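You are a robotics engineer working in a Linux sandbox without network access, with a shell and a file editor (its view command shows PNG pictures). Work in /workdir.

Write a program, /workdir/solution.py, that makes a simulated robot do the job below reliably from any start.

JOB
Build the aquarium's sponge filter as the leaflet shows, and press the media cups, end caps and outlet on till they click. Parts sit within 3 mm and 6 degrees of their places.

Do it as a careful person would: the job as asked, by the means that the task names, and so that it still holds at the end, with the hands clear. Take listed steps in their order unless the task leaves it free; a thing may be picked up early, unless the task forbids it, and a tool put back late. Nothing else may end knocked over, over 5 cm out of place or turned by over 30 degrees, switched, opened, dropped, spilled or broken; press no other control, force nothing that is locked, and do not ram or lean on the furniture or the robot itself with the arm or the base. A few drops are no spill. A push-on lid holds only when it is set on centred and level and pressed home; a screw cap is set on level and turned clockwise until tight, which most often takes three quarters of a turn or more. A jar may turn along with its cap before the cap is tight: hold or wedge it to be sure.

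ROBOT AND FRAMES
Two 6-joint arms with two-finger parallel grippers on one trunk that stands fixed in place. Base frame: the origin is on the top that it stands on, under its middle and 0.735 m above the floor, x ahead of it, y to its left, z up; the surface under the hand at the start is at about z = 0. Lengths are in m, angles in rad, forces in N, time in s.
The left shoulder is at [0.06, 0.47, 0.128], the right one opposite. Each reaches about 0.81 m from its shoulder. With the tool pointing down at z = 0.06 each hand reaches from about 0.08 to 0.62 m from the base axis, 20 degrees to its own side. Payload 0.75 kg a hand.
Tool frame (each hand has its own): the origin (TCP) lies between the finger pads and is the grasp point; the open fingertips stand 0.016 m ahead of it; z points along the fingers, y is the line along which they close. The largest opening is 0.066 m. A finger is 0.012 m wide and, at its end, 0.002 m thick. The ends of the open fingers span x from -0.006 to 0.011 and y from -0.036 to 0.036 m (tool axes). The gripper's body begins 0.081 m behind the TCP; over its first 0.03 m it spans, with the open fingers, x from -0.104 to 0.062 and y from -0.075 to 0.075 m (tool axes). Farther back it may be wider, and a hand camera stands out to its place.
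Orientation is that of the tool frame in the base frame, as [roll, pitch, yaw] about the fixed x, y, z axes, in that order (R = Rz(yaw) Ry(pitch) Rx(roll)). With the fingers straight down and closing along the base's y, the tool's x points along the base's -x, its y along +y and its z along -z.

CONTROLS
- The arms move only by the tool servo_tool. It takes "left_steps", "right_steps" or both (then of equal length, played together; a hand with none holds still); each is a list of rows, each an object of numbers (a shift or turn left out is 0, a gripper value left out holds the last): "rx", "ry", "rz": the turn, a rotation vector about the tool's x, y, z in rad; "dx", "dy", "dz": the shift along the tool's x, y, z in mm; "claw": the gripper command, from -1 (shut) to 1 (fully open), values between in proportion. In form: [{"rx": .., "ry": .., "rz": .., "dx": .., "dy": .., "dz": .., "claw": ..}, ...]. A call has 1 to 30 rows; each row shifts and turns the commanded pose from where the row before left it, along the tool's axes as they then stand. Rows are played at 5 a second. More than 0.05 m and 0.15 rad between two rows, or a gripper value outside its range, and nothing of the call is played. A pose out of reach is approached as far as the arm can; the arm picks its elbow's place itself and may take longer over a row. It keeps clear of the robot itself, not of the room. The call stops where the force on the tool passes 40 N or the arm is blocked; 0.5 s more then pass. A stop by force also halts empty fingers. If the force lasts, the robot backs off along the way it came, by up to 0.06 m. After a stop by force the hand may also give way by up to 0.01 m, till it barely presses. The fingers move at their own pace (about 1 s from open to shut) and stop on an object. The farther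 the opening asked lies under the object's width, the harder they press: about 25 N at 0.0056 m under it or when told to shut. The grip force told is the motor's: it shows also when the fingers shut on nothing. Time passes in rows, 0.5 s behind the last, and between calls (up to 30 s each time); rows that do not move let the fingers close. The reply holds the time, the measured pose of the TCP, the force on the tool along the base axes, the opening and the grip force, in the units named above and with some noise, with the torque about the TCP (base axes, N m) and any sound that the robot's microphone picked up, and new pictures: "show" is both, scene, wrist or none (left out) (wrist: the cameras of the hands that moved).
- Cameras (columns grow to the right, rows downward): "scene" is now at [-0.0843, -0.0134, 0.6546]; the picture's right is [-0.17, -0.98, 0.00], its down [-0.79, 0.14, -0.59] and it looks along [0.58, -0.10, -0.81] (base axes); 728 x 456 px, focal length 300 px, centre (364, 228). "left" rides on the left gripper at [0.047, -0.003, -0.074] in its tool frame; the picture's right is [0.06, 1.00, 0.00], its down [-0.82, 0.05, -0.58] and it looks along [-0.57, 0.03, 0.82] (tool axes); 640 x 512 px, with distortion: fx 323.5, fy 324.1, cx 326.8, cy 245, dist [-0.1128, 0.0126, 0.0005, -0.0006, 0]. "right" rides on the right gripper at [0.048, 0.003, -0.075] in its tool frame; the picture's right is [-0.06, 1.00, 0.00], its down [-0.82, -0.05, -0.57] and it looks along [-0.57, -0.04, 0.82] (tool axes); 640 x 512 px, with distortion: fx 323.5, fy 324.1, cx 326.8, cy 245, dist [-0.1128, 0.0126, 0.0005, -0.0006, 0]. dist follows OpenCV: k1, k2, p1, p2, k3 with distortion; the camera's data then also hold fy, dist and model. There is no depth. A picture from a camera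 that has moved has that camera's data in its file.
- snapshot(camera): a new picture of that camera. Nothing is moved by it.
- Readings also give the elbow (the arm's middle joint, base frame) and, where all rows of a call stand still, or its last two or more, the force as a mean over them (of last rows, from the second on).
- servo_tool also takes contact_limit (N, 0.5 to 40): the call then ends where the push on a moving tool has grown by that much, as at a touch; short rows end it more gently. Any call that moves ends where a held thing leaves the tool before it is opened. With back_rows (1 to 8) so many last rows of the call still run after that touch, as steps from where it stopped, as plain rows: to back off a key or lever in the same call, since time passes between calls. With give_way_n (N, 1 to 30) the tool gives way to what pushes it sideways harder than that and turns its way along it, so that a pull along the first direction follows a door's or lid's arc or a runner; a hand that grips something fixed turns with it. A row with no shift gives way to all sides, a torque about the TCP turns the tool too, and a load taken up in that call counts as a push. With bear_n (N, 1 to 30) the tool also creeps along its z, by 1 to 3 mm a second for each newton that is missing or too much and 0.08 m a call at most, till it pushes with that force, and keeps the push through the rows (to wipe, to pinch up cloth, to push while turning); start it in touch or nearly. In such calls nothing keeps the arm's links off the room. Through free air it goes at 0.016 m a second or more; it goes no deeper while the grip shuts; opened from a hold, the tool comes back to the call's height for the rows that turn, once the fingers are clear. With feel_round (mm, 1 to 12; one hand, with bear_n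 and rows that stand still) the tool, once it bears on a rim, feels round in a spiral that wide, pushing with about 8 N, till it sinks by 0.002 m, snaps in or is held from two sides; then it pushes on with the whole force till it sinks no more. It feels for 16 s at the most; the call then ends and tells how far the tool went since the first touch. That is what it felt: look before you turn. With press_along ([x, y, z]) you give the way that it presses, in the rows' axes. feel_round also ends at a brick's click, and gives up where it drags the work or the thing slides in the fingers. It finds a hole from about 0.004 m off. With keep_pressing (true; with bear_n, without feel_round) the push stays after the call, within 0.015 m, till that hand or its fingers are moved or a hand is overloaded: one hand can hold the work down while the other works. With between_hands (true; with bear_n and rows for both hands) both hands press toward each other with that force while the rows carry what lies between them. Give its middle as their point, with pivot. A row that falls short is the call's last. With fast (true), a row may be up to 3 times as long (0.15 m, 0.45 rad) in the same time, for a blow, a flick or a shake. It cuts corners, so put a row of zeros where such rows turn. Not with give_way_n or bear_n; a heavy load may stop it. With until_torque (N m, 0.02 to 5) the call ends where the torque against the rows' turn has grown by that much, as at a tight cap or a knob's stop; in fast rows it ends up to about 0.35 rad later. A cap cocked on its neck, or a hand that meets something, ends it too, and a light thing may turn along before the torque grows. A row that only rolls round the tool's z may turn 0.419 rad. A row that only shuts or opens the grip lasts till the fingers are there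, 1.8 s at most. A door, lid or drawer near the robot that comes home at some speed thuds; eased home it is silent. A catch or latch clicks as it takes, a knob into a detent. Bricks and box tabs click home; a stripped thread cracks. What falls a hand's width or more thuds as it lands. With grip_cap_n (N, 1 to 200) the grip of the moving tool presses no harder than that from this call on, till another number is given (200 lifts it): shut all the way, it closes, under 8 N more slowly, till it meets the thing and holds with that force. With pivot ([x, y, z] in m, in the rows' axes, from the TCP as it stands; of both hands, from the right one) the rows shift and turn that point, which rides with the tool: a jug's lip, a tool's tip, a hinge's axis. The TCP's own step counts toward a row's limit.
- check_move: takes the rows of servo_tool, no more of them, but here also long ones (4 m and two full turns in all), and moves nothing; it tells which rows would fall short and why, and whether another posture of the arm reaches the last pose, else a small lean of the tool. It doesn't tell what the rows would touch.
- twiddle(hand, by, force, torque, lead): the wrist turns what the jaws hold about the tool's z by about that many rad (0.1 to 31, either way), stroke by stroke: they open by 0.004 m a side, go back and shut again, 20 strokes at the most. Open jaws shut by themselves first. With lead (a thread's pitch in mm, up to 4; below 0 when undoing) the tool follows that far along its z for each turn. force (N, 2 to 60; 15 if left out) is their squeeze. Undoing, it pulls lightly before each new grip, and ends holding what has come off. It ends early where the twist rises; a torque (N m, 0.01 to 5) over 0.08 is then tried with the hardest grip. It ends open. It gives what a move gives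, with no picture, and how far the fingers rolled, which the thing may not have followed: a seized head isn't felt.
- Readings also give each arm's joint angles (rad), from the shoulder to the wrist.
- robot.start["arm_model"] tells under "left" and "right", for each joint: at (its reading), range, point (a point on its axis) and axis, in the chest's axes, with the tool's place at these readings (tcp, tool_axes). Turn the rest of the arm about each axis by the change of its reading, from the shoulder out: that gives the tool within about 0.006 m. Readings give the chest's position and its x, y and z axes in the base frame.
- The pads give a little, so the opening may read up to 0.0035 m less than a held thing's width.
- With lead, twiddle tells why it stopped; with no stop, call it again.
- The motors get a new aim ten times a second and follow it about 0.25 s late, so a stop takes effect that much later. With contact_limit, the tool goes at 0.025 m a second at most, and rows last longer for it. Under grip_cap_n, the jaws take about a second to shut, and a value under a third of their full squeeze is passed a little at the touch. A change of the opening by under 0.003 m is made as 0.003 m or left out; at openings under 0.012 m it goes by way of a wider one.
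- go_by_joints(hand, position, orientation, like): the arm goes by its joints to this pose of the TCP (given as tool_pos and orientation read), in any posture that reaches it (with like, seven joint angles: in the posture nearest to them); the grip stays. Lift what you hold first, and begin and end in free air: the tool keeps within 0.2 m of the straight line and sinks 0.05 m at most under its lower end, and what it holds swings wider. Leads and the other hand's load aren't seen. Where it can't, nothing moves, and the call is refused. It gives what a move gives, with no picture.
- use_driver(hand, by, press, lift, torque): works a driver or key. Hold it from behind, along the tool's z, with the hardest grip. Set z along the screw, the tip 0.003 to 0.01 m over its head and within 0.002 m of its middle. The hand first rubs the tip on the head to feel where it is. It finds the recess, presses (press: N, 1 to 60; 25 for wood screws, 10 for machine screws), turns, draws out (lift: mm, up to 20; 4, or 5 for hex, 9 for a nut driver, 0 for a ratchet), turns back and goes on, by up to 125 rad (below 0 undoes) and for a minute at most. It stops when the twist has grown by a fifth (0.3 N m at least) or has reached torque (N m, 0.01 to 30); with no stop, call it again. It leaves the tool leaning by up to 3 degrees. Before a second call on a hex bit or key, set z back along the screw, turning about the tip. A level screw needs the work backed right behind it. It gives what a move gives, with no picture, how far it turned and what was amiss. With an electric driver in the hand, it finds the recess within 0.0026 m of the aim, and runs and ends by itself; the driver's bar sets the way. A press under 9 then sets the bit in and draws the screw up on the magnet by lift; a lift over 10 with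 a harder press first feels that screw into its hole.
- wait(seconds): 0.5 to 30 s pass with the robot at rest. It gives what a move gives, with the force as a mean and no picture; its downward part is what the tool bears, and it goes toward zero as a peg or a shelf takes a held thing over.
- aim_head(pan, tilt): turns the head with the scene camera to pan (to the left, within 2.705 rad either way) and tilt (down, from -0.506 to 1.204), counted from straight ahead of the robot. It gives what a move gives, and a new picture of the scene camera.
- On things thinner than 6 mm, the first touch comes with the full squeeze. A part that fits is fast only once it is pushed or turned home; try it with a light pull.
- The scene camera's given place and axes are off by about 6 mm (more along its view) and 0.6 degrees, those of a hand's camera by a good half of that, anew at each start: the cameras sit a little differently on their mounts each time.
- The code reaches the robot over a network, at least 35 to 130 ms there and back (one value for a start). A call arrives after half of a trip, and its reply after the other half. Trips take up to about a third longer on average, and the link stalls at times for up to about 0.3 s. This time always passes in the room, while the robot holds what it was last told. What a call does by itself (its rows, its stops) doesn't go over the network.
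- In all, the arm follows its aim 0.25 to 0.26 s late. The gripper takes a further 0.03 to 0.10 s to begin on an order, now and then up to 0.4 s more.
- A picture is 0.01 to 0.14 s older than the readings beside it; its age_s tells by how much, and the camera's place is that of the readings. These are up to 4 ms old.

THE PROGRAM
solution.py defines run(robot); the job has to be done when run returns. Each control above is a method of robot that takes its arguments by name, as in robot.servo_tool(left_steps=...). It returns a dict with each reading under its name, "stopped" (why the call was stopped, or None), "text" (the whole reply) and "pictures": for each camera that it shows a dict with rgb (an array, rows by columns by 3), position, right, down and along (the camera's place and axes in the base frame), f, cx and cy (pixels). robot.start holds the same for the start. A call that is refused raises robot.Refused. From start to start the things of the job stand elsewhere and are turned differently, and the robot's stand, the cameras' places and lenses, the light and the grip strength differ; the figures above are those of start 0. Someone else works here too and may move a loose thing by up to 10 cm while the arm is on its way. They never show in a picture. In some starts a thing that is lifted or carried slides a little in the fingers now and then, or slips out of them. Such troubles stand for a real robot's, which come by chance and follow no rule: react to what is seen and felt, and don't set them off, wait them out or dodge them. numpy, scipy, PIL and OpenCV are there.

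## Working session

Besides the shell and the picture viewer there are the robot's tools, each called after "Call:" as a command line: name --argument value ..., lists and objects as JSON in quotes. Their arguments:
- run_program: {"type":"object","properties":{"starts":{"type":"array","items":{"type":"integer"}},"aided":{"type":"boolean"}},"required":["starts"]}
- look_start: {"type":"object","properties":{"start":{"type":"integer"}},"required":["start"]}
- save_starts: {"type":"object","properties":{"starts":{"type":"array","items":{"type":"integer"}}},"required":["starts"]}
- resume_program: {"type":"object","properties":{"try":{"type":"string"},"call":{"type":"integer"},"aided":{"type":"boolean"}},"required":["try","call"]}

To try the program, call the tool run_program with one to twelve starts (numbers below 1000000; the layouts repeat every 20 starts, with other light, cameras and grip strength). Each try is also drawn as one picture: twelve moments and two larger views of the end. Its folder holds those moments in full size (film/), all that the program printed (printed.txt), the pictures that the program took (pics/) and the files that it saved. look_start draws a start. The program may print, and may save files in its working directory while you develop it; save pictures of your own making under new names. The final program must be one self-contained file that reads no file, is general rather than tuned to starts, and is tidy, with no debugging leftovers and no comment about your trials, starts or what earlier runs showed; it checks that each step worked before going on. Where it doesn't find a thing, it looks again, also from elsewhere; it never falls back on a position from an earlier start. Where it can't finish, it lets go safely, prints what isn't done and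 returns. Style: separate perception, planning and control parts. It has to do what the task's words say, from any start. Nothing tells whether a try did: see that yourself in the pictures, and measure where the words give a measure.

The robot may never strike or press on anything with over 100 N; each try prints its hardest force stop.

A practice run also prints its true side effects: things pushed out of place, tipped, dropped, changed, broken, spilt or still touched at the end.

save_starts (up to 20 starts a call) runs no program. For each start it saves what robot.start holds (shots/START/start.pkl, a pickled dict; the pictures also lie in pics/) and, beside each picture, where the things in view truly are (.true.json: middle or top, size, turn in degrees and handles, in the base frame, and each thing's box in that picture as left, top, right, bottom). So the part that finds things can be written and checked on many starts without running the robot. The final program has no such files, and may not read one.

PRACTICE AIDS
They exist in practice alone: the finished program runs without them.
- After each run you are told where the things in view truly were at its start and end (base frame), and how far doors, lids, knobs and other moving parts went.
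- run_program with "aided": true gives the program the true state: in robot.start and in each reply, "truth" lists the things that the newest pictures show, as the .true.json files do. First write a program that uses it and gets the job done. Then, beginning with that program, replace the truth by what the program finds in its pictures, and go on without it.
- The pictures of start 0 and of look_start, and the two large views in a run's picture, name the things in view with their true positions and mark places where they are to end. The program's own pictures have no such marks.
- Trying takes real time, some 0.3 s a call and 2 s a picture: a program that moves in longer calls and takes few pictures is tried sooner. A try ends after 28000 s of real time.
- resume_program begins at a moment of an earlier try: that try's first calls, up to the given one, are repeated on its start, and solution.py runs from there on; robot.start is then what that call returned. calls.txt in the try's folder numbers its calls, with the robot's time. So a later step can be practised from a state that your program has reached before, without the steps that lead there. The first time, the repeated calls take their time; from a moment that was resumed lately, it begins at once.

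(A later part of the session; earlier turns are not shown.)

```bash
cd /workdir/dev; cat p6_find.py p7_world.py
```

```text
# ======================================================================
# Perception, part 3: finding things whose place is not known.
# ======================================================================

WORK_PLACE = np.array([0.35, 0])

Sighting = namedtuple("Sighting", "kind rest frame quality gain share")


class Finder:
    """Looks in one picture for things that would explain it better than the known ones do."""

    LEAST_SHARE = 0.3
    LEAST_QUALITY = 0.55
    LEVELS = np.array([0, 9, 22.6, 33.2, 55, 69.2, 79.2, 143.1]) * MM

    def __init__(self, picture, view, scenery, level):
        """`view` is the camera's pose; `level` gives the height of the ground at points."""
        self.picture, self.view, self.scenery, self.level = picture, view, list(scenery), level
        self.stride = 1 if picture.camera == "scene" else 2
        columns, rows = np.meshgrid(*(np.arange(0, n, self.stride) for n in picture.size))
        self.grid = rows.shape
        self.rays = picture.rays(np.stack([columns, rows], -1).reshape(-1, 2).astype(float))
        _, self.depth, paint = cast(self.scenery, self.rays)
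        shades = picture.shades[rows, columns].reshape(-1, 3)
        ground = paint == PAINTS.index("board")
        if ground.sum() < 2000:
            spots = transform(view, self.rays * np.minimum(self.depth, 9)[:, None])
            ground |= (paint == PAINTS.index("wood")) & (np.abs(spots[:, :2] - WORK_PLACE) < (0.1, 0.25)).all(1)
        if ground.any():
            shades = shades - np.median(shades[ground], 0)
        self.misfits = np.array([self._misfit(shades, look) for look in SHADES])
        self.misfits[:2] = 0.5
        self.misfit = self.misfits[paint, np.arange(len(paint))]
        self.telling = paint > 1

    @staticmethod
    def _misfit(shades, look):
        """From 0 to 1: how unlike a paint each pixel is."""
        tolerance = np.r_[0.5, [0.06 + 0.2 * np.hypot(*look[1:])] * 2].astype(np.float32)
        return 1 - np.exp(-0.25 * (((shades - look) / tolerance) ** 2).sum(1))

    def _cover(self, kind, frame):
        """The pixels that a thing would take, with their depth and paint; and how many it spans."""
        which, depth, paint = cast([(kind.solids, inverse(self.view) @ frame)], self.rays)
        shown = np.flatnonzero((depth < self.depth + 2 * MM) & (which == 0))
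        return shown, depth[shown], paint[shown], (which == 0).sum()

    def gain(self, kind, frame):
        """By how many pixels a thing improves the explanation, and that as a share of its size."""
        shown, _, paint, spanned = self._cover(kind, frame)
        telling = self.telling[shown] & (paint > 1)
        gain = (self.misfit[shown] - self.misfits[paint, shown])[telling].sum()
        return gain, gain / max(telling.sum(), 0.4 * spanned, 1)

    def refutes(self, kind, frame):
        """Whether the picture shows other colours where a thing should be."""
        shown, _, paint, _ = self._cover(kind, frame)
        misfits = self.misfits[paint, shown][paint > 1]
        return len(misfits) > 25 and (misfits.mean() > 0.8 or self.gain(kind, frame)[1] < -0.15)

    def _rough_gains(self, kind, frames):
        """About the same for many poses, from points on the surface."""
        points, normals, paints = kind.samples
        seen = inverse(self.view) @ frames
        points, normals = transform(seen, points), normals @ np.swapaxes(seen[:, :3, :3], 1, 2)
        distance = np.linalg.norm(points, axis=2)
        area = np.clip(-(points * normals).sum(2), 0, None) / distance ** 3
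        pixels = self.picture.project(points)
        column, row = np.moveaxis(np.rint(pixels / self.stride).astype(int), -1, 0)
        at = np.ravel_multi_index((row, column), self.grid, mode="clip")
        counts = self.picture.inside(pixels, 0) & self.telling[at] & (distance < self.depth[at] + 4 * MM)
        return (area * counts * (self.misfit[at] - self.misfits[paints, at])).sum(1)

    def _guesses(self, kind, rest, region):
        """Promising poses of one kind in one way of resting."""
        middle = transform(rest, kind.centre)[2]
        gains = (self.misfit - self.misfits[kind.paint]) * self.telling
        rays = self.rays[gains > 0.45] @ self.view[:3, :3].T
        rays, eye = rays[rays[:, 2] < -0.2], self.view[:3, 3]
        spots = np.vstack([eye + rays * (height + middle - eye[2]) / rays[:, 2:] for height in self.LEVELS])
        spots = spots[np.abs(spots[:, 2] - middle - self.level(kind, spots)) < 3 * MM]
        pitch = max(7 * MM, kind.reach / 8)
        cells, sizes = np.unique(np.rint(spots[region(spots), :2] / pitch), axis=0, return_counts=True)
        spots = cells[np.argsort(-sizes)[:400]] * pitch
        yaws = np.arange(0, 360, 20) * DEG if kind.keyed or rest[2, 2] ** 2 < 0.9 else [0.0]
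        trials = np.array([(*spot, yaw) for spot in spots for yaw in yaws]).reshape(-1, 3)
        if not len(trials):
            return []

        def frames(trials):
            lifts = np.c_[trials[:, :2], self.level(kind, trials)]
            return shifted(about(Z, trials[:, 2]) @ rest, lifts)

        def gains_of(trials):
            return np.concatenate([self._rough_gains(kind, frames(trials[first:first + 1000]))
                                   for first in range(0, len(trials), 1000)])

        random, gains, guesses = np.random.default_rng(0), gains_of(trials), []
        while gains.max() > 0 and len(guesses) < 2 * kind.count + 3:
            best = trials[gains.argmax()]
            turned = np.cos(trials[:, 2] - best[2]) < 0.5
            gains[(np.linalg.norm(trials[:, :2] - best[:2], axis=1) < kind.reach) & ~turned] = 0
            for scale in (0.6, 0.3, 0.15):
                near = best + np.vstack([np.zeros(3), random.normal(size=(50, 3))]) * scale * (pitch, pitch, 0.35)
                best = near[gains_of(near).argmax()]
            guesses.append(frames(best[None])[0])
        return guesses

    def _sighting(self, kind, rest, leaning):
        """A guess, sharpened on the picture's edges and judged."""
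        back = inverse(self.view)
        if not self.picture.frames(kind, back @ rest) or self.gain(kind, rest)[1] < 0.6 * self.LEAST_SHARE:
            return None
        doubt = both(back[:3, :3]) @ resting_doubt(kind, rest, 1, leaning) @ both(back[:3, :3]).T
        match = Match(self.picture, kind.solids, back @ rest, doubt, self.scenery)
        frame = self.view @ match.frame
        return Sighting(kind, rest, frame, match.quality, *self.gain(kind, frame))

    def find(self, wanted, region, known, seats):
        """Up to so many things of each kind.  Large things go first, lest small ones are seen in them.

        `known` are sightings (with no rest) that stand unless a better one is found;
        `seats` are poses off the ground at which things may be, as (kind, pose).
        """
        wanted = Counter(wanted)
        for kinds in ((BOARD,), (FOOT,), (SPONGE, CUP, BLOCK), (TUBE, STRAINER, OUTLET), (CAP,)):
            kinds = [kind for kind in kinds if wanted[kind] > 0]
            sightings = [self._sighting(kind, frame, not upright(frame)) for kind in kinds
                         for rest in kind.rests for frame in self._guesses(kind, rest, region)]
            sightings += [self._sighting(kind, frame, True) for kind, frame in seats if kind in kinds]
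            sightings += [sighting for sighting in known if sighting.kind in kinds]
            while sightings := [s for s in sightings if s and wanted[s.kind] > 0
                                and s.share > self.LEAST_SHARE and s.quality > self.LEAST_QUALITY]:
                best = max(sightings, key=self._merit)
                yield best
                wanted[best.kind] -= 1
                self.accept(best.kind, best.frame)
                sightings = [Sighting(*s[:4], *self.gain(s.kind, s.frame)) for s in sightings]

    @staticmethod
    def _merit(sighting):
        """Where a round thing shows too small to tell how it rests, it is taken to stand upright."""
        usual = upright(sighting.frame) and not sighting.kind.keyed
        merit = (sighting.gain + 6 * np.sqrt(sighting.gain) * usual) * (1 + sighting.quality)
        return merit * (1.04 if sighting.rest is None else 1)

    def accept(self, kind, frame):
        """Adds a thing to what explains the picture."""
        shown, self.depth[shown], paint, _ = self._cover(kind, frame)
        self.misfit[shown], self.telling[shown] = self.misfits[paint, shown], kind is BOARD
        self.scenery.append((kind.solids, inverse(self.view) @ frame))


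# ======================================================================
# Perception, part 4: what is known about the robot and the things round it.
# ======================================================================

def tool_reading(reply, side):
    rotation = Rotation.from_euler("xyz", reply[side + "_orientation"]).as_matrix()
    return pose(reply[side + "_tool_pos"], rotation)


def camera_doubt(frame, shift, angle):
    """Covariance of a camera's mounting, which is least sure along its view."""
    axes = both(frame[:3, :3])
    return axes @ spread(np.array([1, 1, 2.2]) * shift, angle) @ axes.T


def jaws(width):
    """The two fingers at an opening, as (shape, pose in the tool's frame)."""
    return [(shape, pose(side * width / 2 * Y)) for side, shape in FINGERS.items()]


class Limb:
    """What is believed about one arm, its hand and its camera."""

    PLAY = spread(0.6, 0.15)

    def __init__(self, belief, start, side):
        self.side, self.width = side, start[side + "_width"]
        self.chain = Chain(start["arm_model"][side], start["chest position"])
        self.linkage = Linkage(belief, self.chain)
        self.tool = Frame(belief, self.linkage, np.eye(4), self.PLAY)
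        self.reading = tool_reading(start, side)
        self.mount = inverse(self.reading) @ Picture(side, start["pictures"][side]).reported
        self.camera = Frame(belief, self.tool, self.mount, camera_doubt(self.mount, 2.2, 0.25))
        self.linkage.set(self.chain.solve(self.reading))

    def follow(self, reading):
        """Takes a new reading of the tool's pose."""
        move = twist_between(self.reading, reading)
        way = np.linalg.norm(move[:3]) + 0.15 * np.linalg.norm(move[3:])
        self.reading = reading
        self.linkage.set(self.chain.solve(reading))
        self.tool.fade(np.exp(-way / 0.15), self.PLAY)
        slot = self.linkage.slot
        self.linkage.belief.covariance[slot, slot] += Linkage.PRIOR * way * 0.001

    def pieces(self, tool=None):
        """The arm as it stands, or with its tool at another pose, as (shape, pose)."""
        tool = self.tool.pose if tool is None else tool
        upper, fore, _ = self.linkage.frames(self.linkage.solve(tool))
        hand = [(PALM, np.eye(4))] + jaws(self.width)
        return [(UPPER_ARM, upper), (FOREARM, fore)] + [(shape, tool @ at) for shape, at in hand]


class World:
    """The robot and the things round it, kept up to date from readings and pictures."""

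    GOOD_MATCH = 0.5
    MOST_SURPRISE = 6.0
    PLAIN_VIEW = 20
    SLACKS = (2.5, 7)

    def __init__(self, start):
        self.belief, self.bodies = Belief(), []
        self.limbs = {side: Limb(self.belief, start, side) for side in ("left", "right")}
        self.head, self.head_reported = Frame(self.belief, self.belief, np.eye(4), np.eye(6)), np.eye(4)

    def read(self, reply):
        for side, limb in self.limbs.items():
            limb.follow(tool_reading(reply, side))
            limb.width = reply[side + "_width"]

    def of_kind(self, kind):
        return [body for body in self.bodies if body.kind is kind]

    @property
    def foot(self):
        return self.of_kind(FOOT)[0]

    def work(self):
        """The foot and all that sits on it."""
        return [body for body in self.bodies if self.foot in (body, body.parent)]

    def part_on(self, step):
        return next((body for body in self.bodies if body.step is step), None)

    def open_steps(self):
        return [step for step in STEPS if not any(body.step is step and body.home for body in self.bodies)]

    def vacancies(self):
        """The empty places whose turn it is."""
        steps = [step for step in STEPS if not self.part_on(step)] if self.of_kind(FOOT) else []
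        return [step for step in steps if step.kind is steps[0].kind]

    def misfit(self, body, step):
        """How far a part is from a place: sideways, in height, in tilt and in its turn about the vertical."""
        offset = inverse(self.foot.pose @ step.seat) @ body.pose
        yaw = abs(np.arctan2(offset[1, 0], offset[0, 0])) * body.kind.keyed
        return np.hypot(*offset[:2, 3]), offset[2, 3], tilt_of(offset), yaw

    def engaged(self, body, step):
        """Whether a part has gone past the mouth of a place."""
        aside, height, tilt, _ = self.misfit(body, step)
        return body.kind is step.kind and aside < 4 * MM and -5 * MM < height < step.depth - 3 * MM and tilt < 12 * DEG

    def loose(self, *kinds):
        return [body for body in self.bodies if body.kind in kinds and body.parent is self.belief]

    def missing(self):
        return +Counter({kind: kind.count - len(self.of_kind(kind)) for kind in KINDS})

    def shape_of(self, body):
        """A body's shape as it is now: a soft one is squashed to the jaws' opening."""
        for limb in self.limbs.values():
            if body.kind.soft and body.parent is limb.tool:
                across, loss = body.local[1, :3], max(0, 1 - limb.width / body.kind.grips[0].width)
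                shape = copy.copy(body.kind)
                squash = pose(rotation=np.eye(3) - loss * np.outer(across, across))
                shape.solids = [solid.moved(squash) for solid in shape.solids]
                return shape
        return body.kind

    def things(self, but=(), limbs=True):
        """Everything that is known, as (shape, pose)."""
        arms = [piece for limb in self.limbs.values() if limbs and limb not in but for piece in limb.pieces()]
        room = [(TABLE, np.eye(4))] + [(LEAFLET_ROOM, board.pose) for board in self.of_kind(BOARD)]
        return [(self.shape_of(body), body.pose) for body in self.bodies if body not in but] + arms + room

    @staticmethod
    def over(body, spots, margin=0.0):
        """Which of the spots lie above an upright thing."""
        local, half = (spots[:, :2] - body.pose[:2, 3]) @ body.pose[:2, :2], body.kind.points[:, :2].max(0)
        if body.kind.keyed:
            return (np.abs(local) < half + margin).all(1)
        return np.linalg.norm(local, axis=1) < half[0] + margin

    def level(self, kind, spots):
        """The height of what a thing would rest on at each spot."""
        supports = [] if kind is BOARD else self.of_kind(BOARD)
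        if kind in PARTS and self.of_kind(FOOT):
            supports += [body for body in self.work() if body.kind in (FOOT, CUP, SPONGE)]
        result = np.zeros(len(spots))
        for body in supports:
            top = body.pose[2, 3] + (FOOT_TOP if body.kind is FOOT else body.kind.points[:, 2].max())
            result = np.maximum(result, top * self.over(body, spots, 3 * MM if body.kind is BOARD else -3 * MM))
        return result

    def camera_of(self, picture):
        """The frame of the camera that took a picture, brought up to date."""
        if picture.camera in self.limbs:
            limb = self.limbs[picture.camera]
            limb.follow(picture.reported @ inverse(limb.mount))
            return limb.camera
        if not np.allclose(picture.reported, self.head_reported, atol=2e-3):
            self.head_reported = picture.reported
            self.head.place(self.belief, picture.reported, camera_doubt(picture.reported, 5, 0.6))
        return self.head

    def scenery(self, camera, but=()):
        """Everything that is known, as (solids, pose in the camera's frame)."""
        view = inverse(camera.pose)
        return [(shape.solids, view @ frame) for shape, frame in self.things(but)]

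    def match(self, picture, camera, frame, shape, others, slack=np.zeros((6, 6))):
        """Looks for a shape that rides on a frame; a good match goes into the belief.

        `slack` allows for a move that is not known of, and asks for a better match.
        """
        expected = frame.seen_from(camera)[0]
        axes = both(camera.pose[:3, :3].T @ frame.parent.pose[:3, :3])
        unmodelled = spread(0.1 + 2 * shape.reach, 0.1)
        unmodelled[:3, :3] += 0.003 ** 2 * np.outer(expected[:3, 3], expected[:3, 3])
        doubt = frame.doubt_from(camera) + axes @ slack @ axes.T + unmodelled
        match = Match(picture, shape.solids, expected, doubt, others)
        match.good = match.quality > self.GOOD_MATCH + 0.1 * slack.any() and match.surprise < self.MOST_SURPRISE
        if match.good:
            rows, measured = match.evidence()
            frame.loosen(slack)
            frame.measure(camera, measured, rows, np.eye(len(rows)) + rows @ unmodelled @ rows.T)
        return match

    def calibrate(self, picture):
        """Finds how a hand's camera sits on its mount, from the open fingers in its picture."""
        camera, limb = self.camera_of(picture), self.limbs[picture.camera]
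        blades, roots = ([solid.moved(at) for shape, at in jaws(limb.width) for solid in shape.solids[part]]
                         for part in (slice(0, 1), slice(1, None)))
        return self.match(picture, camera, limb.tool, Shape(blades), [(roots, limb.tool.seen_from(camera)[0])])

    def observe(self, picture, bodies):
        """Matches each of the bodies that is in view, the plainest first."""
        camera, matches = self.camera_of(picture), {}
        for body in sorted(bodies, key=lambda body: -self.plainness(picture, camera, body)):
            if self.plainness(picture, camera, body) > 0:
                shape, others = self.shape_of(body), self.scenery(camera, [body])
                matches[body] = self.match(picture, camera, body, shape, others)
                for size in self.SLACKS:
                    if self.contradicts(picture, body, matches[body]):
                        match = self.match(picture, camera, body, shape, others, body.slack(size))
                        matches[body] = match if match.good else matches[body]
        return matches

    def in_plain_view(self, picture, body, match):
        """Whether enough of a body should show to tell that it is not there."""
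        framed = picture.frames(body.kind, body.seen_from(self.camera_of(picture))[0])
        return match.count >= self.PLAIN_VIEW * (1 if framed else 5)

    def contradicts(self, picture, body, match):
        return not match.good and self.in_plain_view(picture, body, match)

    @staticmethod
    def plainness(picture, camera, body):
        """How large a body shows, against how far off it may be in the picture."""
        points = transform(body.seen_from(camera)[0], body.kind.points[::3])
        pixels = picture.project(points)
        pixels = pixels[picture.inside(pixels) & (points[:, 2] > 0.02)]
        if len(pixels) < 4:
            return 0.0
        doubt = np.sqrt(np.trace(body.doubt_from(camera)[:3, :3])) / np.linalg.norm(points, axis=1).mean()
        return np.sqrt(np.ptp(pixels, axis=0).prod()) / (2 + doubt * picture.focal[0])

    def review(self, picture, afresh=(), margin=0.0):
        """Matches everything in view, and looks anew for what is missing or not where it was.

        The bodies in `afresh` are looked for anew in any case.  The search goes as far as
        `margin` beyond the board.  Returns the bodies that were seen.
        """
        matches = self.observe(picture, self.bodies)
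        camera, seen = self.camera_of(picture), {body for body, match in matches.items() if match.good}
        doubted = [body for body in self.loose(FOOT, *PARTS) + [body for body in self.bodies if body.step]
                   if body in matches and (body in afresh or body not in seen)
                   and matches[body].count >= self.PLAIN_VIEW and picture.frames(body.kind, body.seen_from(camera)[0])]
        if not doubted and not self.missing():
            return seen
        riders = [body for body in self.bodies if body.parent in doubted]
        finder = Finder(picture, camera.pose, self.scenery(camera, doubted + riders), self.level)
        doubted = [body for body in doubted if body not in riders]
        gone = [body for body in doubted if body not in seen and finder.refutes(body.kind, body.pose)]
        for body in doubted:
            if body.step and body not in gone:
                finder.accept(body.kind, body.pose)
        self.bodies = [body for body in self.bodies if body.kind is FOOT or body not in gone]
        doubted = [body for body in doubted if body in self.bodies and not body.step]
        known = [Sighting(body.kind, None, body.pose, matches[body].quality, *finder.gain(body.kind, body.pose))
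                 for body in doubted if body in seen]
        seats = [(step.kind, self.foot.pose @ step.seat) for step in self.vacancies()]

        def region(spots):
            if self.of_kind(BOARD):
                return self.over(self.of_kind(BOARD)[0], spots, margin + 10 * MM)
            return (np.abs(spots[:, :2] - WORK_PLACE) < (0.25, 0.4)).all(1)

        for sighting in finder.find(self.missing() + Counter(body.kind for body in doubted), region, known, seats):
            offsets = {body: np.linalg.norm((body.pose - sighting.frame)[:3, 3])
                       for body in doubted if body.kind is sighting.kind}
            body = min(offsets, key=offsets.get, default=None)
            if body and self.missing()[body.kind] and offsets[body] > 3 * body.kind.reach:
                body = None
            doubted = [other for other in doubted if other is not body]
            if sighting.rest is not None:
                seen.add(self._take_in(picture, camera, sighting, inverse(finder.view) @ sighting.frame, body))
        return seen

    def _take_in(self, picture, camera, sighting, seen, body):
        """Puts a body, a new one if none is given, where it was sighted."""
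        kind, rest, frame = sighting[:3]
        if kind in (FOOT, BOARD) and frame[0, 0] < 0:
            rest, frame, seen = (each @ about(Z, np.pi) for each in (rest, frame, seen))
        if body is None:
            body = Body(kind, self.belief, self.belief, frame, np.eye(6))
            self.bodies.append(body)
        leaning = (abs(tilt_of(frame) - tilt_of(rest)) > 6 * DEG or 0.2 < abs(rest[2, 2]) < 0.9
                   or transform(frame, kind.centre)[2] > transform(rest, kind.centre)[2] + 4 * MM
                   or kind in PARTS and transform(rest, kind.points)[:, 2].min() > 2 * BOARD_TOP)
        rest = frame if leaning else rest
        body.place(self.belief, rest, resting_doubt(kind, rest, 10, leaning))
        along_view = block_diag(0.02 ** 2 * np.outer(seen[:3, 3], seen[:3, 3]), np.zeros((3, 3)))
        body.measure(camera, seen, np.eye(6), spread(1.5 + 10 * kind.reach, 3) + along_view)
        self.observe(picture, [body])
        for step in self.vacancies():
            if self.engaged(body, step):
                body.attach(self.foot)
                body.step, body.home = step, kind.soft
        return body
```

```bash
cd /workdir/dev; cat p8_plan.py p9_control.py
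```

```text
# ======================================================================
# Planning: how to hold a part, with which arm, from where to watch, and the way there.
# ======================================================================

class Stuck(Exception):
    """The work cannot go on in the way that was tried."""


JAW_PLAY = 6.5 * MM
STAND_OFF = 55 * MM
HOVER = 22 * MM
PITCHES = np.arange(-170, 181, 10) * DEG
SIGHT_LINE = np.array([-np.sin(14 * DEG), 0, np.cos(14 * DEG)])

Hold = namedtuple("Hold", "tools width cost")
Carry = namedtuple("Carry", "cost limb width take put")
NO_CARRY = Carry(np.inf, None, None, None, None)


def opening_for(width):
    return min(width + 2 * JAW_PLAY, WIDEST)


def backed_off(tool, distance):
    """The tool drawn up and back from where it holds a part."""
    return shifted(tool, distance * unit(Z - tool[..., :3, 2]))


@cache
def holds_of(kind):
    """The ways to hold a part.  Each lists tool poses, in the part's frame, that are all alike."""
    holds = []
    for grip, pitch, shallow in product(kind.grips, PITCHES, (False, True)):
        pad = PAD + shallow * 3 * MM * Z
        tools = grip.frames @ about(Y, np.pi - pitch) @ pose(-pad)
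        holds += [Hold(alike, grip.width, grip.cost + 1.5 * shallow)
                  for alike in (tools[:, None] if kind.keyed else [tools])]
    return holds


def hold_on(body, width):
    """The hold that a hand has on a part."""
    tool = inverse(body.local)
    if body.kind.keyed:
        return Hold(tool[None], width, 0)
    return Hold(ALL_ROUND @ about(Z, np.arctan2(tool[0, 1], tool[1, 1])) @ tool, width, 0)


def squared(kind, frame):
    """The pose of a round part that lies, rolled so that its y is level."""
    if kind.keyed or abs(frame[2, 2]) > 0.95:
        return frame
    return frame @ about(Z, np.arctan2(frame[2, 1], frame[2, 0]))


def clearance(limb, angles, width, obstacles, load=()):
    """For each obstacle and posture, the gap as a share of what is wanted.

    More room is wanted round the hand's body and the arm than round the fingertips.
    """
    upper, fore, tool = limb.linkage.frames(angles)
    hand = np.vstack([transform(at, shape.points) for shape, at in [(PALM, np.eye(4))] + jaws(width)])
    clouds = [(transform(tool, hand), np.clip(6 * MM - 0.12 * hand[:, 2], 0, 22 * MM)),
              (transform(fore, FOREARM.points), 22 * MM), (transform(upper, UPPER_ARM.points), 22 * MM)]
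    clouds += [(transform(tool @ at, shape.points), 4 * MM) for shape, at in load]
    shares = np.full((len(obstacles), len(angles)), 9.0)
    for points, wanted in clouds:
        low, high = points.min(1) - FAR, points.max(1) + FAR
        for index, (shape, frame) in enumerate(obstacles):
            corners = transform(frame, shape.points)
            near = ((low < corners.max(0)) & (high > corners.min(0))).all(1)
            if near.any():
                local = transform(inverse(frame), points[near])
                gaps = np.min([solid.gap(local) for solid in shape.solids], 0)
                share = np.where(gaps < FAR, gaps / wanted, 9).min(1)
                shares[index, near] = np.minimum(shares[index, near], share)
    return shares


def awkwardness(limb, tools):
    """What tool poses cost whatever stands round them: joints near their ends, twist and slant."""
    angles = limb.linkage.solve(tools)
    room, slant = limb.chain.room(angles), np.arccos(np.clip(-tools[..., 2, 2], -1, 1))
    cost = (2 * np.clip(1 - room / (20 * DEG), 0, 1) ** 2 + 0.3 * angles[..., 3] ** 2
            + ((slant - 25 * DEG) / (35 * DEG)) ** 2)
    return np.where((room > 0) & (slant < 82 * DEG) & (np.abs(tools[..., 2, 1]) < 0.35), cost, np.inf)


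def crowding(limb, tools, width, obstacles):
    """What tool poses cost for being close to obstacles."""
    angles = limb.linkage.solve(tools)
    shares = clearance(limb, angles, width, obstacles)
    cost = np.where(shares > 0.45, np.clip(1.6 - shares, 0, None) ** 2, np.inf).sum(0)
    return np.where(limb.chain.room(angles) > 0, cost, np.inf)


class Site:
    """A part at some pose among obstacles, with the height by which it has to come and go.

    Tool poses like the `shunned` ones, which have failed before, cost extra.
    """

    def __init__(self, kind, frame, obstacles, rise=HOVER, shunned=()):
        self.kind, self.frame, self.rise = kind, squared(kind, frame), rise
        self.obstacles, self.shunned = obstacles, shunned
        self.least, self.best = cache(self._least), cache(self._best)

    def _least(self, limb):
        """For each hold, a cost that it cannot fall below."""
        return awkwardness(limb, self.frame @ np.array([hold.tools for hold in holds_of(self.kind)])).min(1)

    def _best(self, limb, index):
        return self.judge(limb, holds_of(self.kind)[index])

    def judge(self, limb, hold):
        """The least cost of a hold, with the way in and out, and the tool's pose for it."""
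        tools = self.frame @ hold.tools
        costs, obstacles = awkwardness(limb, tools), self.obstacles + [(self.kind, self.frame)]
        for failed in self.shunned:
            costs += np.exp(-(((tools - failed)[:, :3] / (0.6, 0.6, 0.6, 20 * MM)) ** 2).sum((1, 2)))
        for stage in (tools, backed_off(tools, STAND_OFF / 2), backed_off(tools, STAND_OFF),
                      shifted(tools, self.rise * Z)):
            possible = np.isfinite(costs)
            if possible.any():
                costs[possible] += crowding(limb, stage[possible], opening_for(hold.width), obstacles)
        return costs.min(), tools[costs.argmin()]


def plan_carry(limbs, take, put, limit=np.inf):
    """The best way to bring a part from one site to another, if one costs less than the limit."""
    holds, best = holds_of(take.kind), NO_CARRY
    options = [(hold.cost + take.least(limb)[index] + put.least(limb)[index], index, limb)
               for limb in limbs for index, hold in enumerate(holds)]
    for least, index, limb in sorted(options, key=lambda option: option[0]):
        if least >= limit:
            break
        taking, start = take.best(limb, index)
        if least - take.least(limb)[index] + taking < limit:
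            putting, end = put.best(limb, index)
            if holds[index].cost + taking + putting < limit:
                limit = holds[index].cost + taking + putting
                best = Carry(limit, limb, holds[index].width, start, end)
    return best


def viewpoints(limb, target, slant, obstacles, screens, across):
    """Tool poses, the best first, from which the hand's camera sees round a point.

    It looks about `slant` from straight down, and rather not along the direction `across`.
    """
    heading, pitch, distance = (a.ravel() for a in np.meshgrid(
        np.arange(0, 360, 15) * DEG, np.arange(-30, 61, 15) * DEG, (0.16, 0.2, 0.25)))
    back = shifted(np.tile(np.eye(4), (len(pitch), 1, 1)), -limb.mount[:3, 3] - distance[:, None] * SIGHT_LINE)
    tools = shifted(about(Z, heading) @ about(Y, np.pi - pitch) @ back, target)
    looks = tools[:, :3, :3] @ SIGHT_LINE
    costs = (0.5 * awkwardness(limb, tools) + ((np.arccos(-looks[:, 2]) - slant) / (25 * DEG)) ** 2
             + 15 * distance + 3 * (unit(looks * (1, 1, 0)) @ across) ** 2)
    marks = target + np.random.default_rng(0).uniform(-15 * MM, 15 * MM, (40, 3))
    judged = np.zeros(len(tools), bool)
    while costs.min() < np.inf:
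        index = costs.argmin()
        if judged[index]:
            costs[index] = np.inf
            yield tools[index]
        else:
            eye = transform(tools[index], limb.mount[:3, 3])
            depth = cast([(shape.solids, shifted(frame, -eye)) for shape, frame in screens], unit(marks - eye))[1]
            costs[index] += 8 * np.mean(depth < distance[index] - 35 * MM)
            costs[index] += crowding(limb, tools[index, None], limb.width, obstacles)[0]
            judged[index] = True


def route(limb, goal, obstacles, load=()):
    """Postures that lead to the goal posture, rising and drawing back as far as needed to clear everything."""
    linkage, chain = limb.linkage, limb.chain
    ends = np.array([linkage.angles, goal])
    tools, best = linkage.frames(ends)[2], (0.0, None)
    for retreat, height in product((0, 0.06, 0.12), np.r_[0, np.arange(0.12, 0.42, 0.04)]):
        vias = shifted(tools, -retreat * tools[:, :3, 2])
        vias[:, 2, 3] = np.maximum(vias[:, 2, 3], height)
        vias = vias[np.abs(vias - tools).max((1, 2)) > 0]
        corners = np.array([ends[0], *np.clip(linkage.solve(vias), chain.LOW, chain.HIGH), ends[1]])
        path, way = resample(chain, corners, 12 * MM)
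        shares = clearance(limb, path, limb.width, obstacles, load).min(0)
        near_ends = np.minimum(shares[0] + way / 0.03, shares[-1] + (way[-1] - way) / 0.03)
        if (shares >= np.minimum(0.85 * near_ends - 0.1, 4)).all():
            return corners
        spare = (shares - np.minimum(near_ends - 0.4, 0.4)).min()
        if spare > best[0]:
            best = spare, corners
    return best[1]


def resample(chain, corners, step, ease=False):
    """Postures along straight joint moves between corners, about a step of the hand apart."""
    fine = np.vstack([np.linspace(a, b, 30) for a, b in zip(corners, corners[1:])])
    probes = transform(chain.tool(fine), 0.25 * np.array([0 * X, -Z, 0.7 * X, 0.7 * Y]))
    way = np.r_[0, np.cumsum(np.linalg.norm(np.diff(probes, axis=0), axis=2).max(1))]
    marks = np.linspace(0, 1, int(way[-1] / step * (1.3 if ease else 1)) + 2)
    marks = way[-1] * (marks - ease * 0.1 * np.sin(2 * np.pi * marks))
    return np.array([np.interp(marks, way, column) for column in fine.T]).T, marks


class Fitting:
    """A held part and its place, which rides on another body."""

    def __init__(self, limb, body, base, seat):
        self.limb, self.body, self.base, self.seat = limb, body, base, seat
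        self.planned = limb.tool.pose

    def plan(self, width, obstacles, rise):
        """Chooses the tool's pose for the way in which the part now sits in the hand."""
        site = Site(self.body.kind, self.base.pose @ self.seat, obstacles, rise)
        cost, tool = site.judge(self.limb, hold_on(self.body, width))
        if cost < np.inf:
            self.planned = tool
        return cost

    def tool(self, height):
        """The tool's pose that holds the part square to its place and so far above it."""
        seat = self.base.pose @ self.seat
        if not self.body.kind.keyed:
            part = (self.planned @ self.body.local)[:3, :3]
            seat = pose(seat[:3, 3], turn_between(part[:, 2], seat[:3, 2]) @ part)
        return shifted(seat, height * Z) @ inverse(self.body.local)

    def height(self):
        return self.body.pose[2, 3] - (self.base.pose @ self.seat)[2, 3]

    def tip(self):
        """The middle of the part's underside, in the tool's frame."""
        return self.body.local[:3, 3]


Move = namedtuple("Move", "step body carry spot")


class Strategy:
    """Chooses the next move.  A part that could not go straight to its place is first set down anew."""

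    AWKWARD = 4.5

    def __init__(self, world):
        self.world, self.limbs = world, list(world.limbs.values())
        self.shunned, self.relays = [], Counter()

    def candidates(self, step):
        """The parts that could go to a place; one that sits on it or lies on the work has to go first."""
        world = self.world
        if world.part_on(step):
            return [world.part_on(step)]
        loose = world.loose(step.kind)
        return [body for body in loose if world.over(world.foot, transform(body.pose, body.kind.points)).any()] or loose

    def forecast(self):
        """For each open step the best move, and the site to which it leads."""
        world, used, fitted = self.world, [], []
        for step in world.open_steps():
            best, put, seat = Move(step, None, NO_CARRY, None), None, world.foot.pose @ step.seat
            for body in [body for body in self.candidates(step) if body not in used] or world.loose(step.kind):
                if body not in used:
                    obstacles = world.things(used + [body], limbs=False) + fitted
                    take = Site(step.kind, body.pose, obstacles, HOVER, self.shunned)
                    site = Site(step.kind, seat, obstacles, step.depth + HOVER, self.shunned)
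                    carry = plan_carry(self.limbs, take, site, best.carry.cost)
                    if best.body is None or carry.cost < best.carry.cost:
                        best, put = Move(step, body, carry, None), site
            yield best, put
            used.append(best.body)
            fitted.append((step.kind, seat))

    def next_move(self):
        """The move for the first open step, unless a part had better be set down anew while there is room."""
        first = None
        for move, put in self.forecast():
            first = first or move
            if move.body and not move.body.step and move.carry.cost > self.AWKWARD and self.relays[move.body] < 3:
                relay = self.relay(move, put)
                if relay.spot is not None:
                    return relay
        return first

    def relay(self, move, put):
        """A move that sets the part down where it is easier to take when its turn comes."""
        kind, limit, best = move.body.kind, move.carry.cost - 1, move
        obstacles = self.world.things([move.body], limbs=False)
        take = Site(kind, move.body.pose, obstacles, HOVER, self.shunned)
        for frame in self.resting_places(move.body):
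            onward = plan_carry(self.limbs, Site(kind, frame, put.obstacles), put, limit)
            if onward.limb:
                there = plan_carry(self.limbs, take, Site(kind, frame, obstacles), 3 * (limit - onward.cost))
                if there.limb:
                    limit, best = onward.cost + there.cost / 3, Move(move.step, move.body, there, frame)
        return best

    def aside(self, move):
        """A move that gets rid of the held part, leaving it upright if it can."""
        body, options = move.body, []
        obstacles = self.world.things([body], limbs=False)
        for frame in self.resting_places(body):
            cost, tool = Site(body.kind, frame, obstacles).judge(move.carry.limb, hold_on(body, move.carry.width))
            options.append((cost + 3 * (not upright(frame)), tool, frame))
        cost, tool, frame = min(options, key=lambda option: option[0])
        if cost == np.inf:
            raise Stuck("there is no place to set the %s down" % body.kind.name)
        return move._replace(carry=move.carry._replace(put=tool), spot=frame)

    def resting_places(self, body):
        kind = body.kind
        return [pose(spot) @ about(Z, yaw) @ rest
                for spot, rest in product(self.free_spots(body), kind.rests[:kind.steady])
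                for yaw in (np.arange(0, 360, 30) * DEG if kind.keyed or not upright(rest) else [0])]

    def free_spots(self, body):
        """The roomiest place on the board to either side of the foot, the nearer one first."""
        board = self.world.of_kind(BOARD)[0].pose
        grid = np.array([(x, y, 0) for x in np.arange(-0.11, 0.06, 0.015) for y in np.arange(-0.34, 0.35, 0.02)])
        spots = transform(board, grid)
        others = np.vstack([transform(other.pose, other.kind.points) for other in self.world.bodies
                            if other is not body and other.kind is not BOARD])
        room = np.linalg.norm(spots[:, None, :2] - others[:, :2], axis=2).min(1)
        merit = np.minimum(room, 0.11) - 0.2 * np.hypot(spots[:, 0] - 0.32, np.abs(spots[:, 1]) - 0.2)
        chosen = [spots[np.where(side * grid[:, 1] > 0, merit, -1).argmax()] for side in (-1, 1)]
        return sorted(chosen, key=lambda spot: np.linalg.norm(spot - body.pose[:3, 3]))


# ======================================================================
# Control, part 1: moving a soft arm exactly.
# ======================================================================

def claw_for(width):
    return float(np.clip(2 * width / WIDEST - 1, -1, 1))


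class Arm:
    """Drives one arm.  Its joints trail their aims by friction and load; both are made up for."""

    FRICTION = np.array([0.11, 0.72, 0.42, 0.1, 0.22, 0.12]) * DEG
    DROOP = np.array([0, -1.55, -0.55, 0, -0.1, 0]) * DEG
    STIFFNESS = np.array([43, 265, 227, 10, 37, 10])
    SOFT_GRIP, FIRM_GRIP = 4, 200
    MOST_ROWS = 30

    def __init__(self, robot, world, limb):
        self.robot, self.world, self.limb, self.chain = robot, world, limb, limb.chain
        self.aim, self.clicks, self.least_width = self._aims(limb.linkage.read, 0), 0, 0.0

    def _aims(self, postures, leads):
        return postures + leads + self.DROOP * self.chain.weight(postures)

    def _lead(self):
        """By how much the joints' aims are ahead of them."""
        return self.aim - self._aims(self.limb.linkage.read, 0)

    def _send(self, rows, **options):
        """Plays rows and takes in the readings.  Returns why they were stopped, if they were."""
        reply = self.robot.servo_tool(**{self.limb.side + "_steps": rows}, **options)
        self.world.read(reply)
        self.clicks += any(sound in str(reply.get("heard")) for sound in ("snap", "click"))
        if reply["stopped"]:
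            read = self.limb.linkage.read
            self.aim = read if "now the measured" in reply["stopped"] else self._aims(read, 0)
        return reply["stopped"]

    def holds(self):
        """Whether the jaws are still held apart by what they gripped."""
        return self.limb.width > self.least_width > 0

    def _play(self, postures, leads, free, width=None):
        """Aims at each of the postures (as read) in turn, each with its lead on the joints."""
        aims, rows = np.vstack([self.aim, self._aims(postures, leads)]), []
        tools = self.chain.tool(aims)
        for before, after in zip(tools, tools[1:]):
            step = twist_between(np.eye(4), inverse(before) @ after)
            count = int(max(np.linalg.norm(step[:3]) / 0.045, np.linalg.norm(step[3:]) / 0.14)) + 1
            values = step / count / np.r_[[MM] * 3, [1] * 3]
            rows += [dict(zip(("dx", "dy", "dz", "rx", "ry", "rz"), map(float, values))) for _ in range(count)]
        if width is not None:
            rows[0]["claw"] = claw_for(width)
        for first in range(0, len(rows), self.MOST_ROWS):
            if stopped := self._send(rows[first:first + self.MOST_ROWS]):
                raise Stuck("the %s arm %s" % (self.limb.side, stopped))
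        self.aim = aims[-1]
        if free:
            lead = self._lead()
            self.aim = self.aim - 0.6 * (lead - np.clip(lead, -self.FRICTION, self.FRICTION))
        if self.least_width and not self.holds():
            raise Stuck("the %s hand has lost its part" % self.limb.side)

    def _postures(self, tools):
        return self.limb.linkage.solve(tools @ inverse(self.limb.tool.local))

    def _against_friction(self, trend):
        return self.FRICTION * np.tanh(trend / (0.12 * DEG))

    def follow(self, corners, step, free=True, width=None):
        """Goes through true postures at a step of the hand per row."""
        path = self.limb.linkage.as_read(resample(self.chain, corners, step, ease=True)[0])
        index = np.r_[:len(path), len(path) - 1]
        trend = path[np.minimum(index + 2, len(path) - 1)] - path[np.maximum(index - 2, 0)]
        self._play(path[index], self._against_friction(trend), free, width)

    def glide(self, tool, step=10 * MM, **options):
        """Goes to a true pose of the tool along a straight line."""
        start = self.limb.tool.pose
        twist = twist_between(start, tool)
        shares = np.linspace(0, 1, int(np.linalg.norm(twist[:3]) / (10 * MM)) + 2)
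        self.follow(self._postures(np.array([nudged(start, share * twist) for share in shares])), step, **options)

    def settle(self, tool, point, within, tries=4, **options):
        """Corrects the tool's pose till a point that rides on it is close enough, sideways above all."""
        for _ in range(tries):
            miss = transform(tool, point) - transform(self.limb.tool.pose, point)
            if np.hypot(*miss[:2]) < within and abs(miss[2]) < 2.5 * within:
                return
            self.glide(tool, 5 * MM, **options)

    def lean(self, tool, point, force):
        """Keeps the tool at a true pose, and bears straight down on a point that rides on it."""
        angles = self._postures(tool)
        slopes = lever(tool[:3, :3] @ point) @ self.chain.jacobian(angles)
        down = np.r_[-Z, 0, 0, 0]
        lead = force * slopes.T @ down / self.STIFFNESS
        if force > 0:
            lead += self._against_friction(np.linalg.solve(slopes, 3 * MM * down))
        posture = self.limb.linkage.as_read(angles)
        former = self.aim - self._aims(posture, 0)
        self._play(np.array([posture] * 5), np.array([(former + lead) / 2] + [lead] * 4), free=False)

    def relax(self):
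        """Stops pressing on whatever the hand or its load touches."""
        self.lean(self.limb.tool.pose, PAD, 0)

    def open(self, width):
        self.least_width = 0.0
        self._send([{"claw": claw_for(width)}])

    def grip(self, width, soft):
        """Shuts the jaws on something this wide.  Tells whether it is there."""
        for _ in range(3 if soft else 1):
            self._send([{"claw": -1.0}], grip_cap_n=self.SOFT_GRIP if soft else self.FIRM_GRIP)
        self.least_width = width - (20 if soft else 5) * MM
        return self.holds() and self.limb.width < width + 3 * MM
```

```bash
cd /workdir/dev; cat harness.py smoke.py res.sh ed.py; ls ../runs | tail -12
```

```text
# ---------------- development harness (not part of the final program) ----------------
import builtins, pickle, time, json, os, sys, traceback
np.set_printoptions(precision=2, suppress=True, linewidth=200)
LOG = []; STATE = dict(n=0, t=0, truth=None)
def say(*a):
    with open('say.txt', 'a') as f: builtins.print('[%d]' % STATE['n'], *a, file=f)
def mmdeg(t): return np.r_[t[:3] / MM, t[3:] / DEG]
class Proxy:
    def __init__(s, robot, start=None): s._r = robot; s.start = start or robot.start; s.Refused = robot.Refused
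    def __getattr__(s, name):
        f = getattr(s._r, name)
        def call(*a, **k):
            o = f(*a, **k); STATE['n'] += 1; STATE['last'] = o; STATE['t'] = o.get('time_s', STATE['t'])
            if 'truth' in o and o['truth']: STATE['truth'] = o['truth']
            LOG.append((name, k, {**o, 'pictures': {c: {x: v for x, v in p.items() if x != 'rgb'} for c, p in (o.get('pictures') or {}).items()}}))
            extra = [l for l in o['text'].split('\n') if not l.startswith(('time_s', 'left', 'right', 'chest', 'head', 'stops so', 'stopped'))] if name != 'snapshot' else []
            if o.get('stopped') or extra: say('   <<', name, o.get('stopped'), extra)
            return o
        return call
def overlay(world, picture, name):
    cam = world.camera_of(picture); sc = 1.5
    im = cv2.resize((255 * (picture.rgb / 255) ** 0.7).astype(np.uint8)[..., ::-1], None, fx=sc, fy=sc, interpolation=cv2.INTER_CUBIC)
    for b in world.bodies:
        if world.plainness(picture, cam, b) > 0:
            for p in Outline(picture, b.kind.solids, b.seen_from(cam)[0], world.scenery(cam, [b]), spacing=5).pixels:
                cv2.circle(im, tuple(np.round(((p + .5) * sc - .5) * 16).astype(int)), 12, (0, 0, 255), -1, cv2.LINE_AA, 4)
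    if picture.camera != 'scene': im = cv2.rotate(im, cv2.ROTATE_180)
    cv2.putText(im, name, (5, 22), 0, 0.7, (0, 255, 255), 2)
    cv2.imwrite('ov_%s.jpg' % name, im, [cv2.IMWRITE_JPEG_QUALITY, 85])
_observe = World.observe
def observe(self, picture, bodies):
    m = _observe(self, picture, bodies)
    if len(bodies) > 1: say('  see', picture.camera, ' '.join('%s%s:%.2f/%d/%.1f' % ('' if x.good else '!', b.kind.name.split()[-1][:4], x.quality, x.count, x.surprise) for b, x in m.items() if x.count and (len(bodies) < 13 and b.parent is not self.belief or not x.good or x.surprise > 4)))
    if not os.environ.get('NOOV'): overlay(self, picture, '%03d%s' % (STATE['n'], picture.camera[0]))
    return m
World.observe = observe
TRUE_KINDS = {'strainer': STRAINER, 'filter sponge': SPONGE, 'lift tube': TUBE, 'media cup': CUP, 'end cap': CAP, 'outlet': OUTLET, 'weighted filter foot': FOOT, 'work board': BOARD}
def true_line(kinds=None):
    return '; '.join('%s %s t%s' % (t['name'].split()[-1], np.round(np.array(t['centre']) * 1000).astype(int).tolist(), t['tilt']) for t in STATE['truth'] or [] if kinds is None or TRUE_KINDS.get(t['name']) in kinds)
class _P(pickle.Pickler):
    def persistent_id(s, o):
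        if isinstance(o, Proxy): return 'robot'
        if isinstance(o, Step): return 'STEPS[%d]' % STEPS.index(o)
        if isinstance(o, (Shape, type)) and not getattr(o, 'own', False):
            for k, v in globals().items():
                if v is o: return k
def checkpoint(obj, name):
    obj.__dict__.pop('survey', None)
    with open('ck_%s_%d.pkl' % (name, STATE['n']), 'wb') as f: _P(f).dump((obj, STATE['n']))
def restore(path, robot):
    class U(pickle.Unpickler):
        def persistent_load(s, k): return robot if k == 'robot' else eval(k)
    obj, STATE['n'] = U(open(path, 'rb')).load()
    return obj

def nm(b): return b.kind.name.split()[-1][:4]
def wrap(cls, name, before=None, after=None):
    f = getattr(cls, name)
    def g(self, *a, **k):
        if before: before(self, *a, **k)
        r = f(self, *a, **k)
        if after: after(self, r, *a, **k)
        return r
    setattr(cls, name, g)
def rel(body, base, seat):
    T = inverse(base.pose @ seat) @ body.pose
    return np.r_[T[:3, 3] / MM, T[:2, 2] / DEG, np.arctan2(T[1, 0], T[0, 0]) / DEG if body.kind.keyed else 0].round(1)
def armlog(tag):
    def f(arm, r, *a, **k):
        o = STATE['last']; h = arm.limb.side; ft = STATE.get('fit')
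        if ft and ft.limb is arm.limb and ft.body.parent is arm.limb.tool and ft.height() < 0.1:
            say('    ', tag, a[2] if tag == 'lean' else '', rel(ft.body, ft.base, ft.seat), 'F', o[h + '_ft_force'], 'w', o[h + '_width'])
    return f
def install():
    wrap(World, '_take_in', after=lambda w, b, p, c, s, *a: say('   found' if STATE['n'] < 13 else '   new', nm(b), (transform(b.pose, b.kind.centre) / MM).round(), 't%d' % (tilt_of(b.pose) / DEG), '%.2f/%.2f' % (s.share, s.quality), 'ON SEAT' if b.step else '', true_line([b.kind])))
    wrap(Arm, 'glide', after=armlog('glide')); wrap(Arm, 'lean', after=armlog('lean'))
    wrap(Arm, 'grip', after=lambda a, r, w, s: say('   grip', round(w / MM), '->', a.limb.width, STATE['last'][a.limb.side + '_grip_force']))
    def refuted(f, r, kind, frame):
        shown, _, paint, _ = f._cover(kind, frame); m = f.misfits[paint, shown][paint > 1]
        say('   refute', f.picture.camera, kind.name, r, len(m), 'misfit %.2f share %.2f' % (m.mean() if len(m) else 0, f.gain(kind, frame)[1]), (transform(frame, kind.centre) / MM).round(), true_line([kind]))
    wrap(Finder, 'refutes', after=refuted)
    wrap(Job, 'take', before=lambda j, m: (STATE.update(p0=m.body.pose, fit=None), say('TAKE', nm(m.body), m.carry.limb.side, 'cost %.1f slants %d %d w %d' % (m.carry.cost, 180 - tilt_of(m.carry.take) / DEG, 180 - tilt_of(m.carry.put) / DEG, m.carry.width / MM), 'relay' if m.spot is not None else 'in place' if m.body.step else '', (transform(m.body.pose, m.body.kind.centre) / MM).round(), 't%d' % (tilt_of(m.body.pose) / DEG), true_line([m.body.kind]))))
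    wrap(Job, 'lift', after=lambda j, r, m: say('  in hand', mmdeg(twist_between(inverse(m.carry.take) @ STATE['p0'], m.body.local)).round(1)))
    wrap(Job, 'recover', before=lambda j: say('RECOVER', true_line([j.move.body.kind])))
    wrap(Job, 'search', before=lambda j: say('SEARCH', {k.name: v for k, v in j.world.missing().items()}))
    wrap(Job, 'check', after=lambda j, r, m, c, w: say('CHECK', nm(m.body), 'click', c, 'home', m.body.home, rel(m.body, j.world.foot, m.step.seat), true_line([m.body.kind, FOOT])))
    wrap(Fitting, '__init__', after=lambda f, r, *a: STATE.update(fit=f))
    def sighted(j, r, limbs, body):
        ft = STATE.get('fit')
        if ft and ft.body is body and (ft.height() < .1): say('   sight', len(limbs), rel(body, ft.base, ft.seat), 'sd', mmdeg(np.sqrt(np.diag(body.doubt_from(ft.base)))).round(1), true_line([body.kind, FOOT]))
    wrap(Job, 'sight', after=sighted)
    def overlooked(j):
        if j.move is None and STATE['n'] > 5: checkpoint(j, 'adv'); say('ROUND open', len(j.world.open_steps()), 't', STATE.get('t'), 'cpu %.0f' % time.process_time())
    wrap(Job, 'overlook', before=overlooked)
    globals()['print'] = lambda *a: (say('TROUBLE', *a), builtins.print(str(a[0])[:70]))
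def run(robot):
    install(); proxy = Proxy(robot); STATE['last'] = robot.start
    try:
        if RESUME: j = restore(RESUME, proxy); j.survey = lambda: None; j.MOST_MOVES = MOVES
        else: j = Job(proxy); j.MOST_MOVES = MOVES
        try: j.run()
        finally: j.__dict__.pop('survey', None)
    except Exception: say(traceback.format_exc()); print(traceback.format_exc()[-70:])
    finally: pickle.dump(LOG, open('log.pkl', 'wb'))
RESUME = None
MOVES = 22
# replays the first calls of an earlier run through solution.py, to catch plain errors
import os,sys,pickle,runpy,json; os.environ['OPENBLAS_NUM_THREADS']='1'; os.makedirs('/tmp/sm',exist_ok=True); os.chdir('/tmp/sm'); os.system('rm -f say.txt')
s=pickle.load(open('/workdir/shots/0/start.pkl','rb'))
class R:
    start=s; Refused=KeyError; n=0
    def servo_tool(self,**k):
        self.n+=1
        if self.n>3: raise SystemExit('smoke ok')
        return {**s,'stopped':None}
    def snapshot(self,camera): return s
try: runpy.run_path('/workdir/solution.py')['run'](R())
finally: os.system('tail -n 3 say.txt 2>/dev/null | cut -c1-200')
#!/bin/bash
# res.sh run call : build for resuming
cd /workdir/dev; f=$(ls /workdir/runs/$1*/ck_adv_$2.pkl); echo "RESUME = '$f'" > /tmp/resume.py; ./build.sh harness.py /tmp/resume.py
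def sub(f, a, b, n=1):
    f='/workdir/dev/'+f
    s=open(f).read(); assert s.count(a)>=1, (f,a); open(f,'w').write(s.replace(a,b) if n==0 else s.replace(a,b,n))
def between(f, a, b, new):
    f='/workdir/dev/'+f
    s=open(f).read(); i=s.index(a); j=s.index(b,i) if b else len(s); open(f,'w').write(s[:i]+new+s[j:])
017_start21
017_start22
017_start24
017_start26
017_start28
017_start29
018_start21
018_start22
018_start24
018_start26
018_start28
018_start29
```

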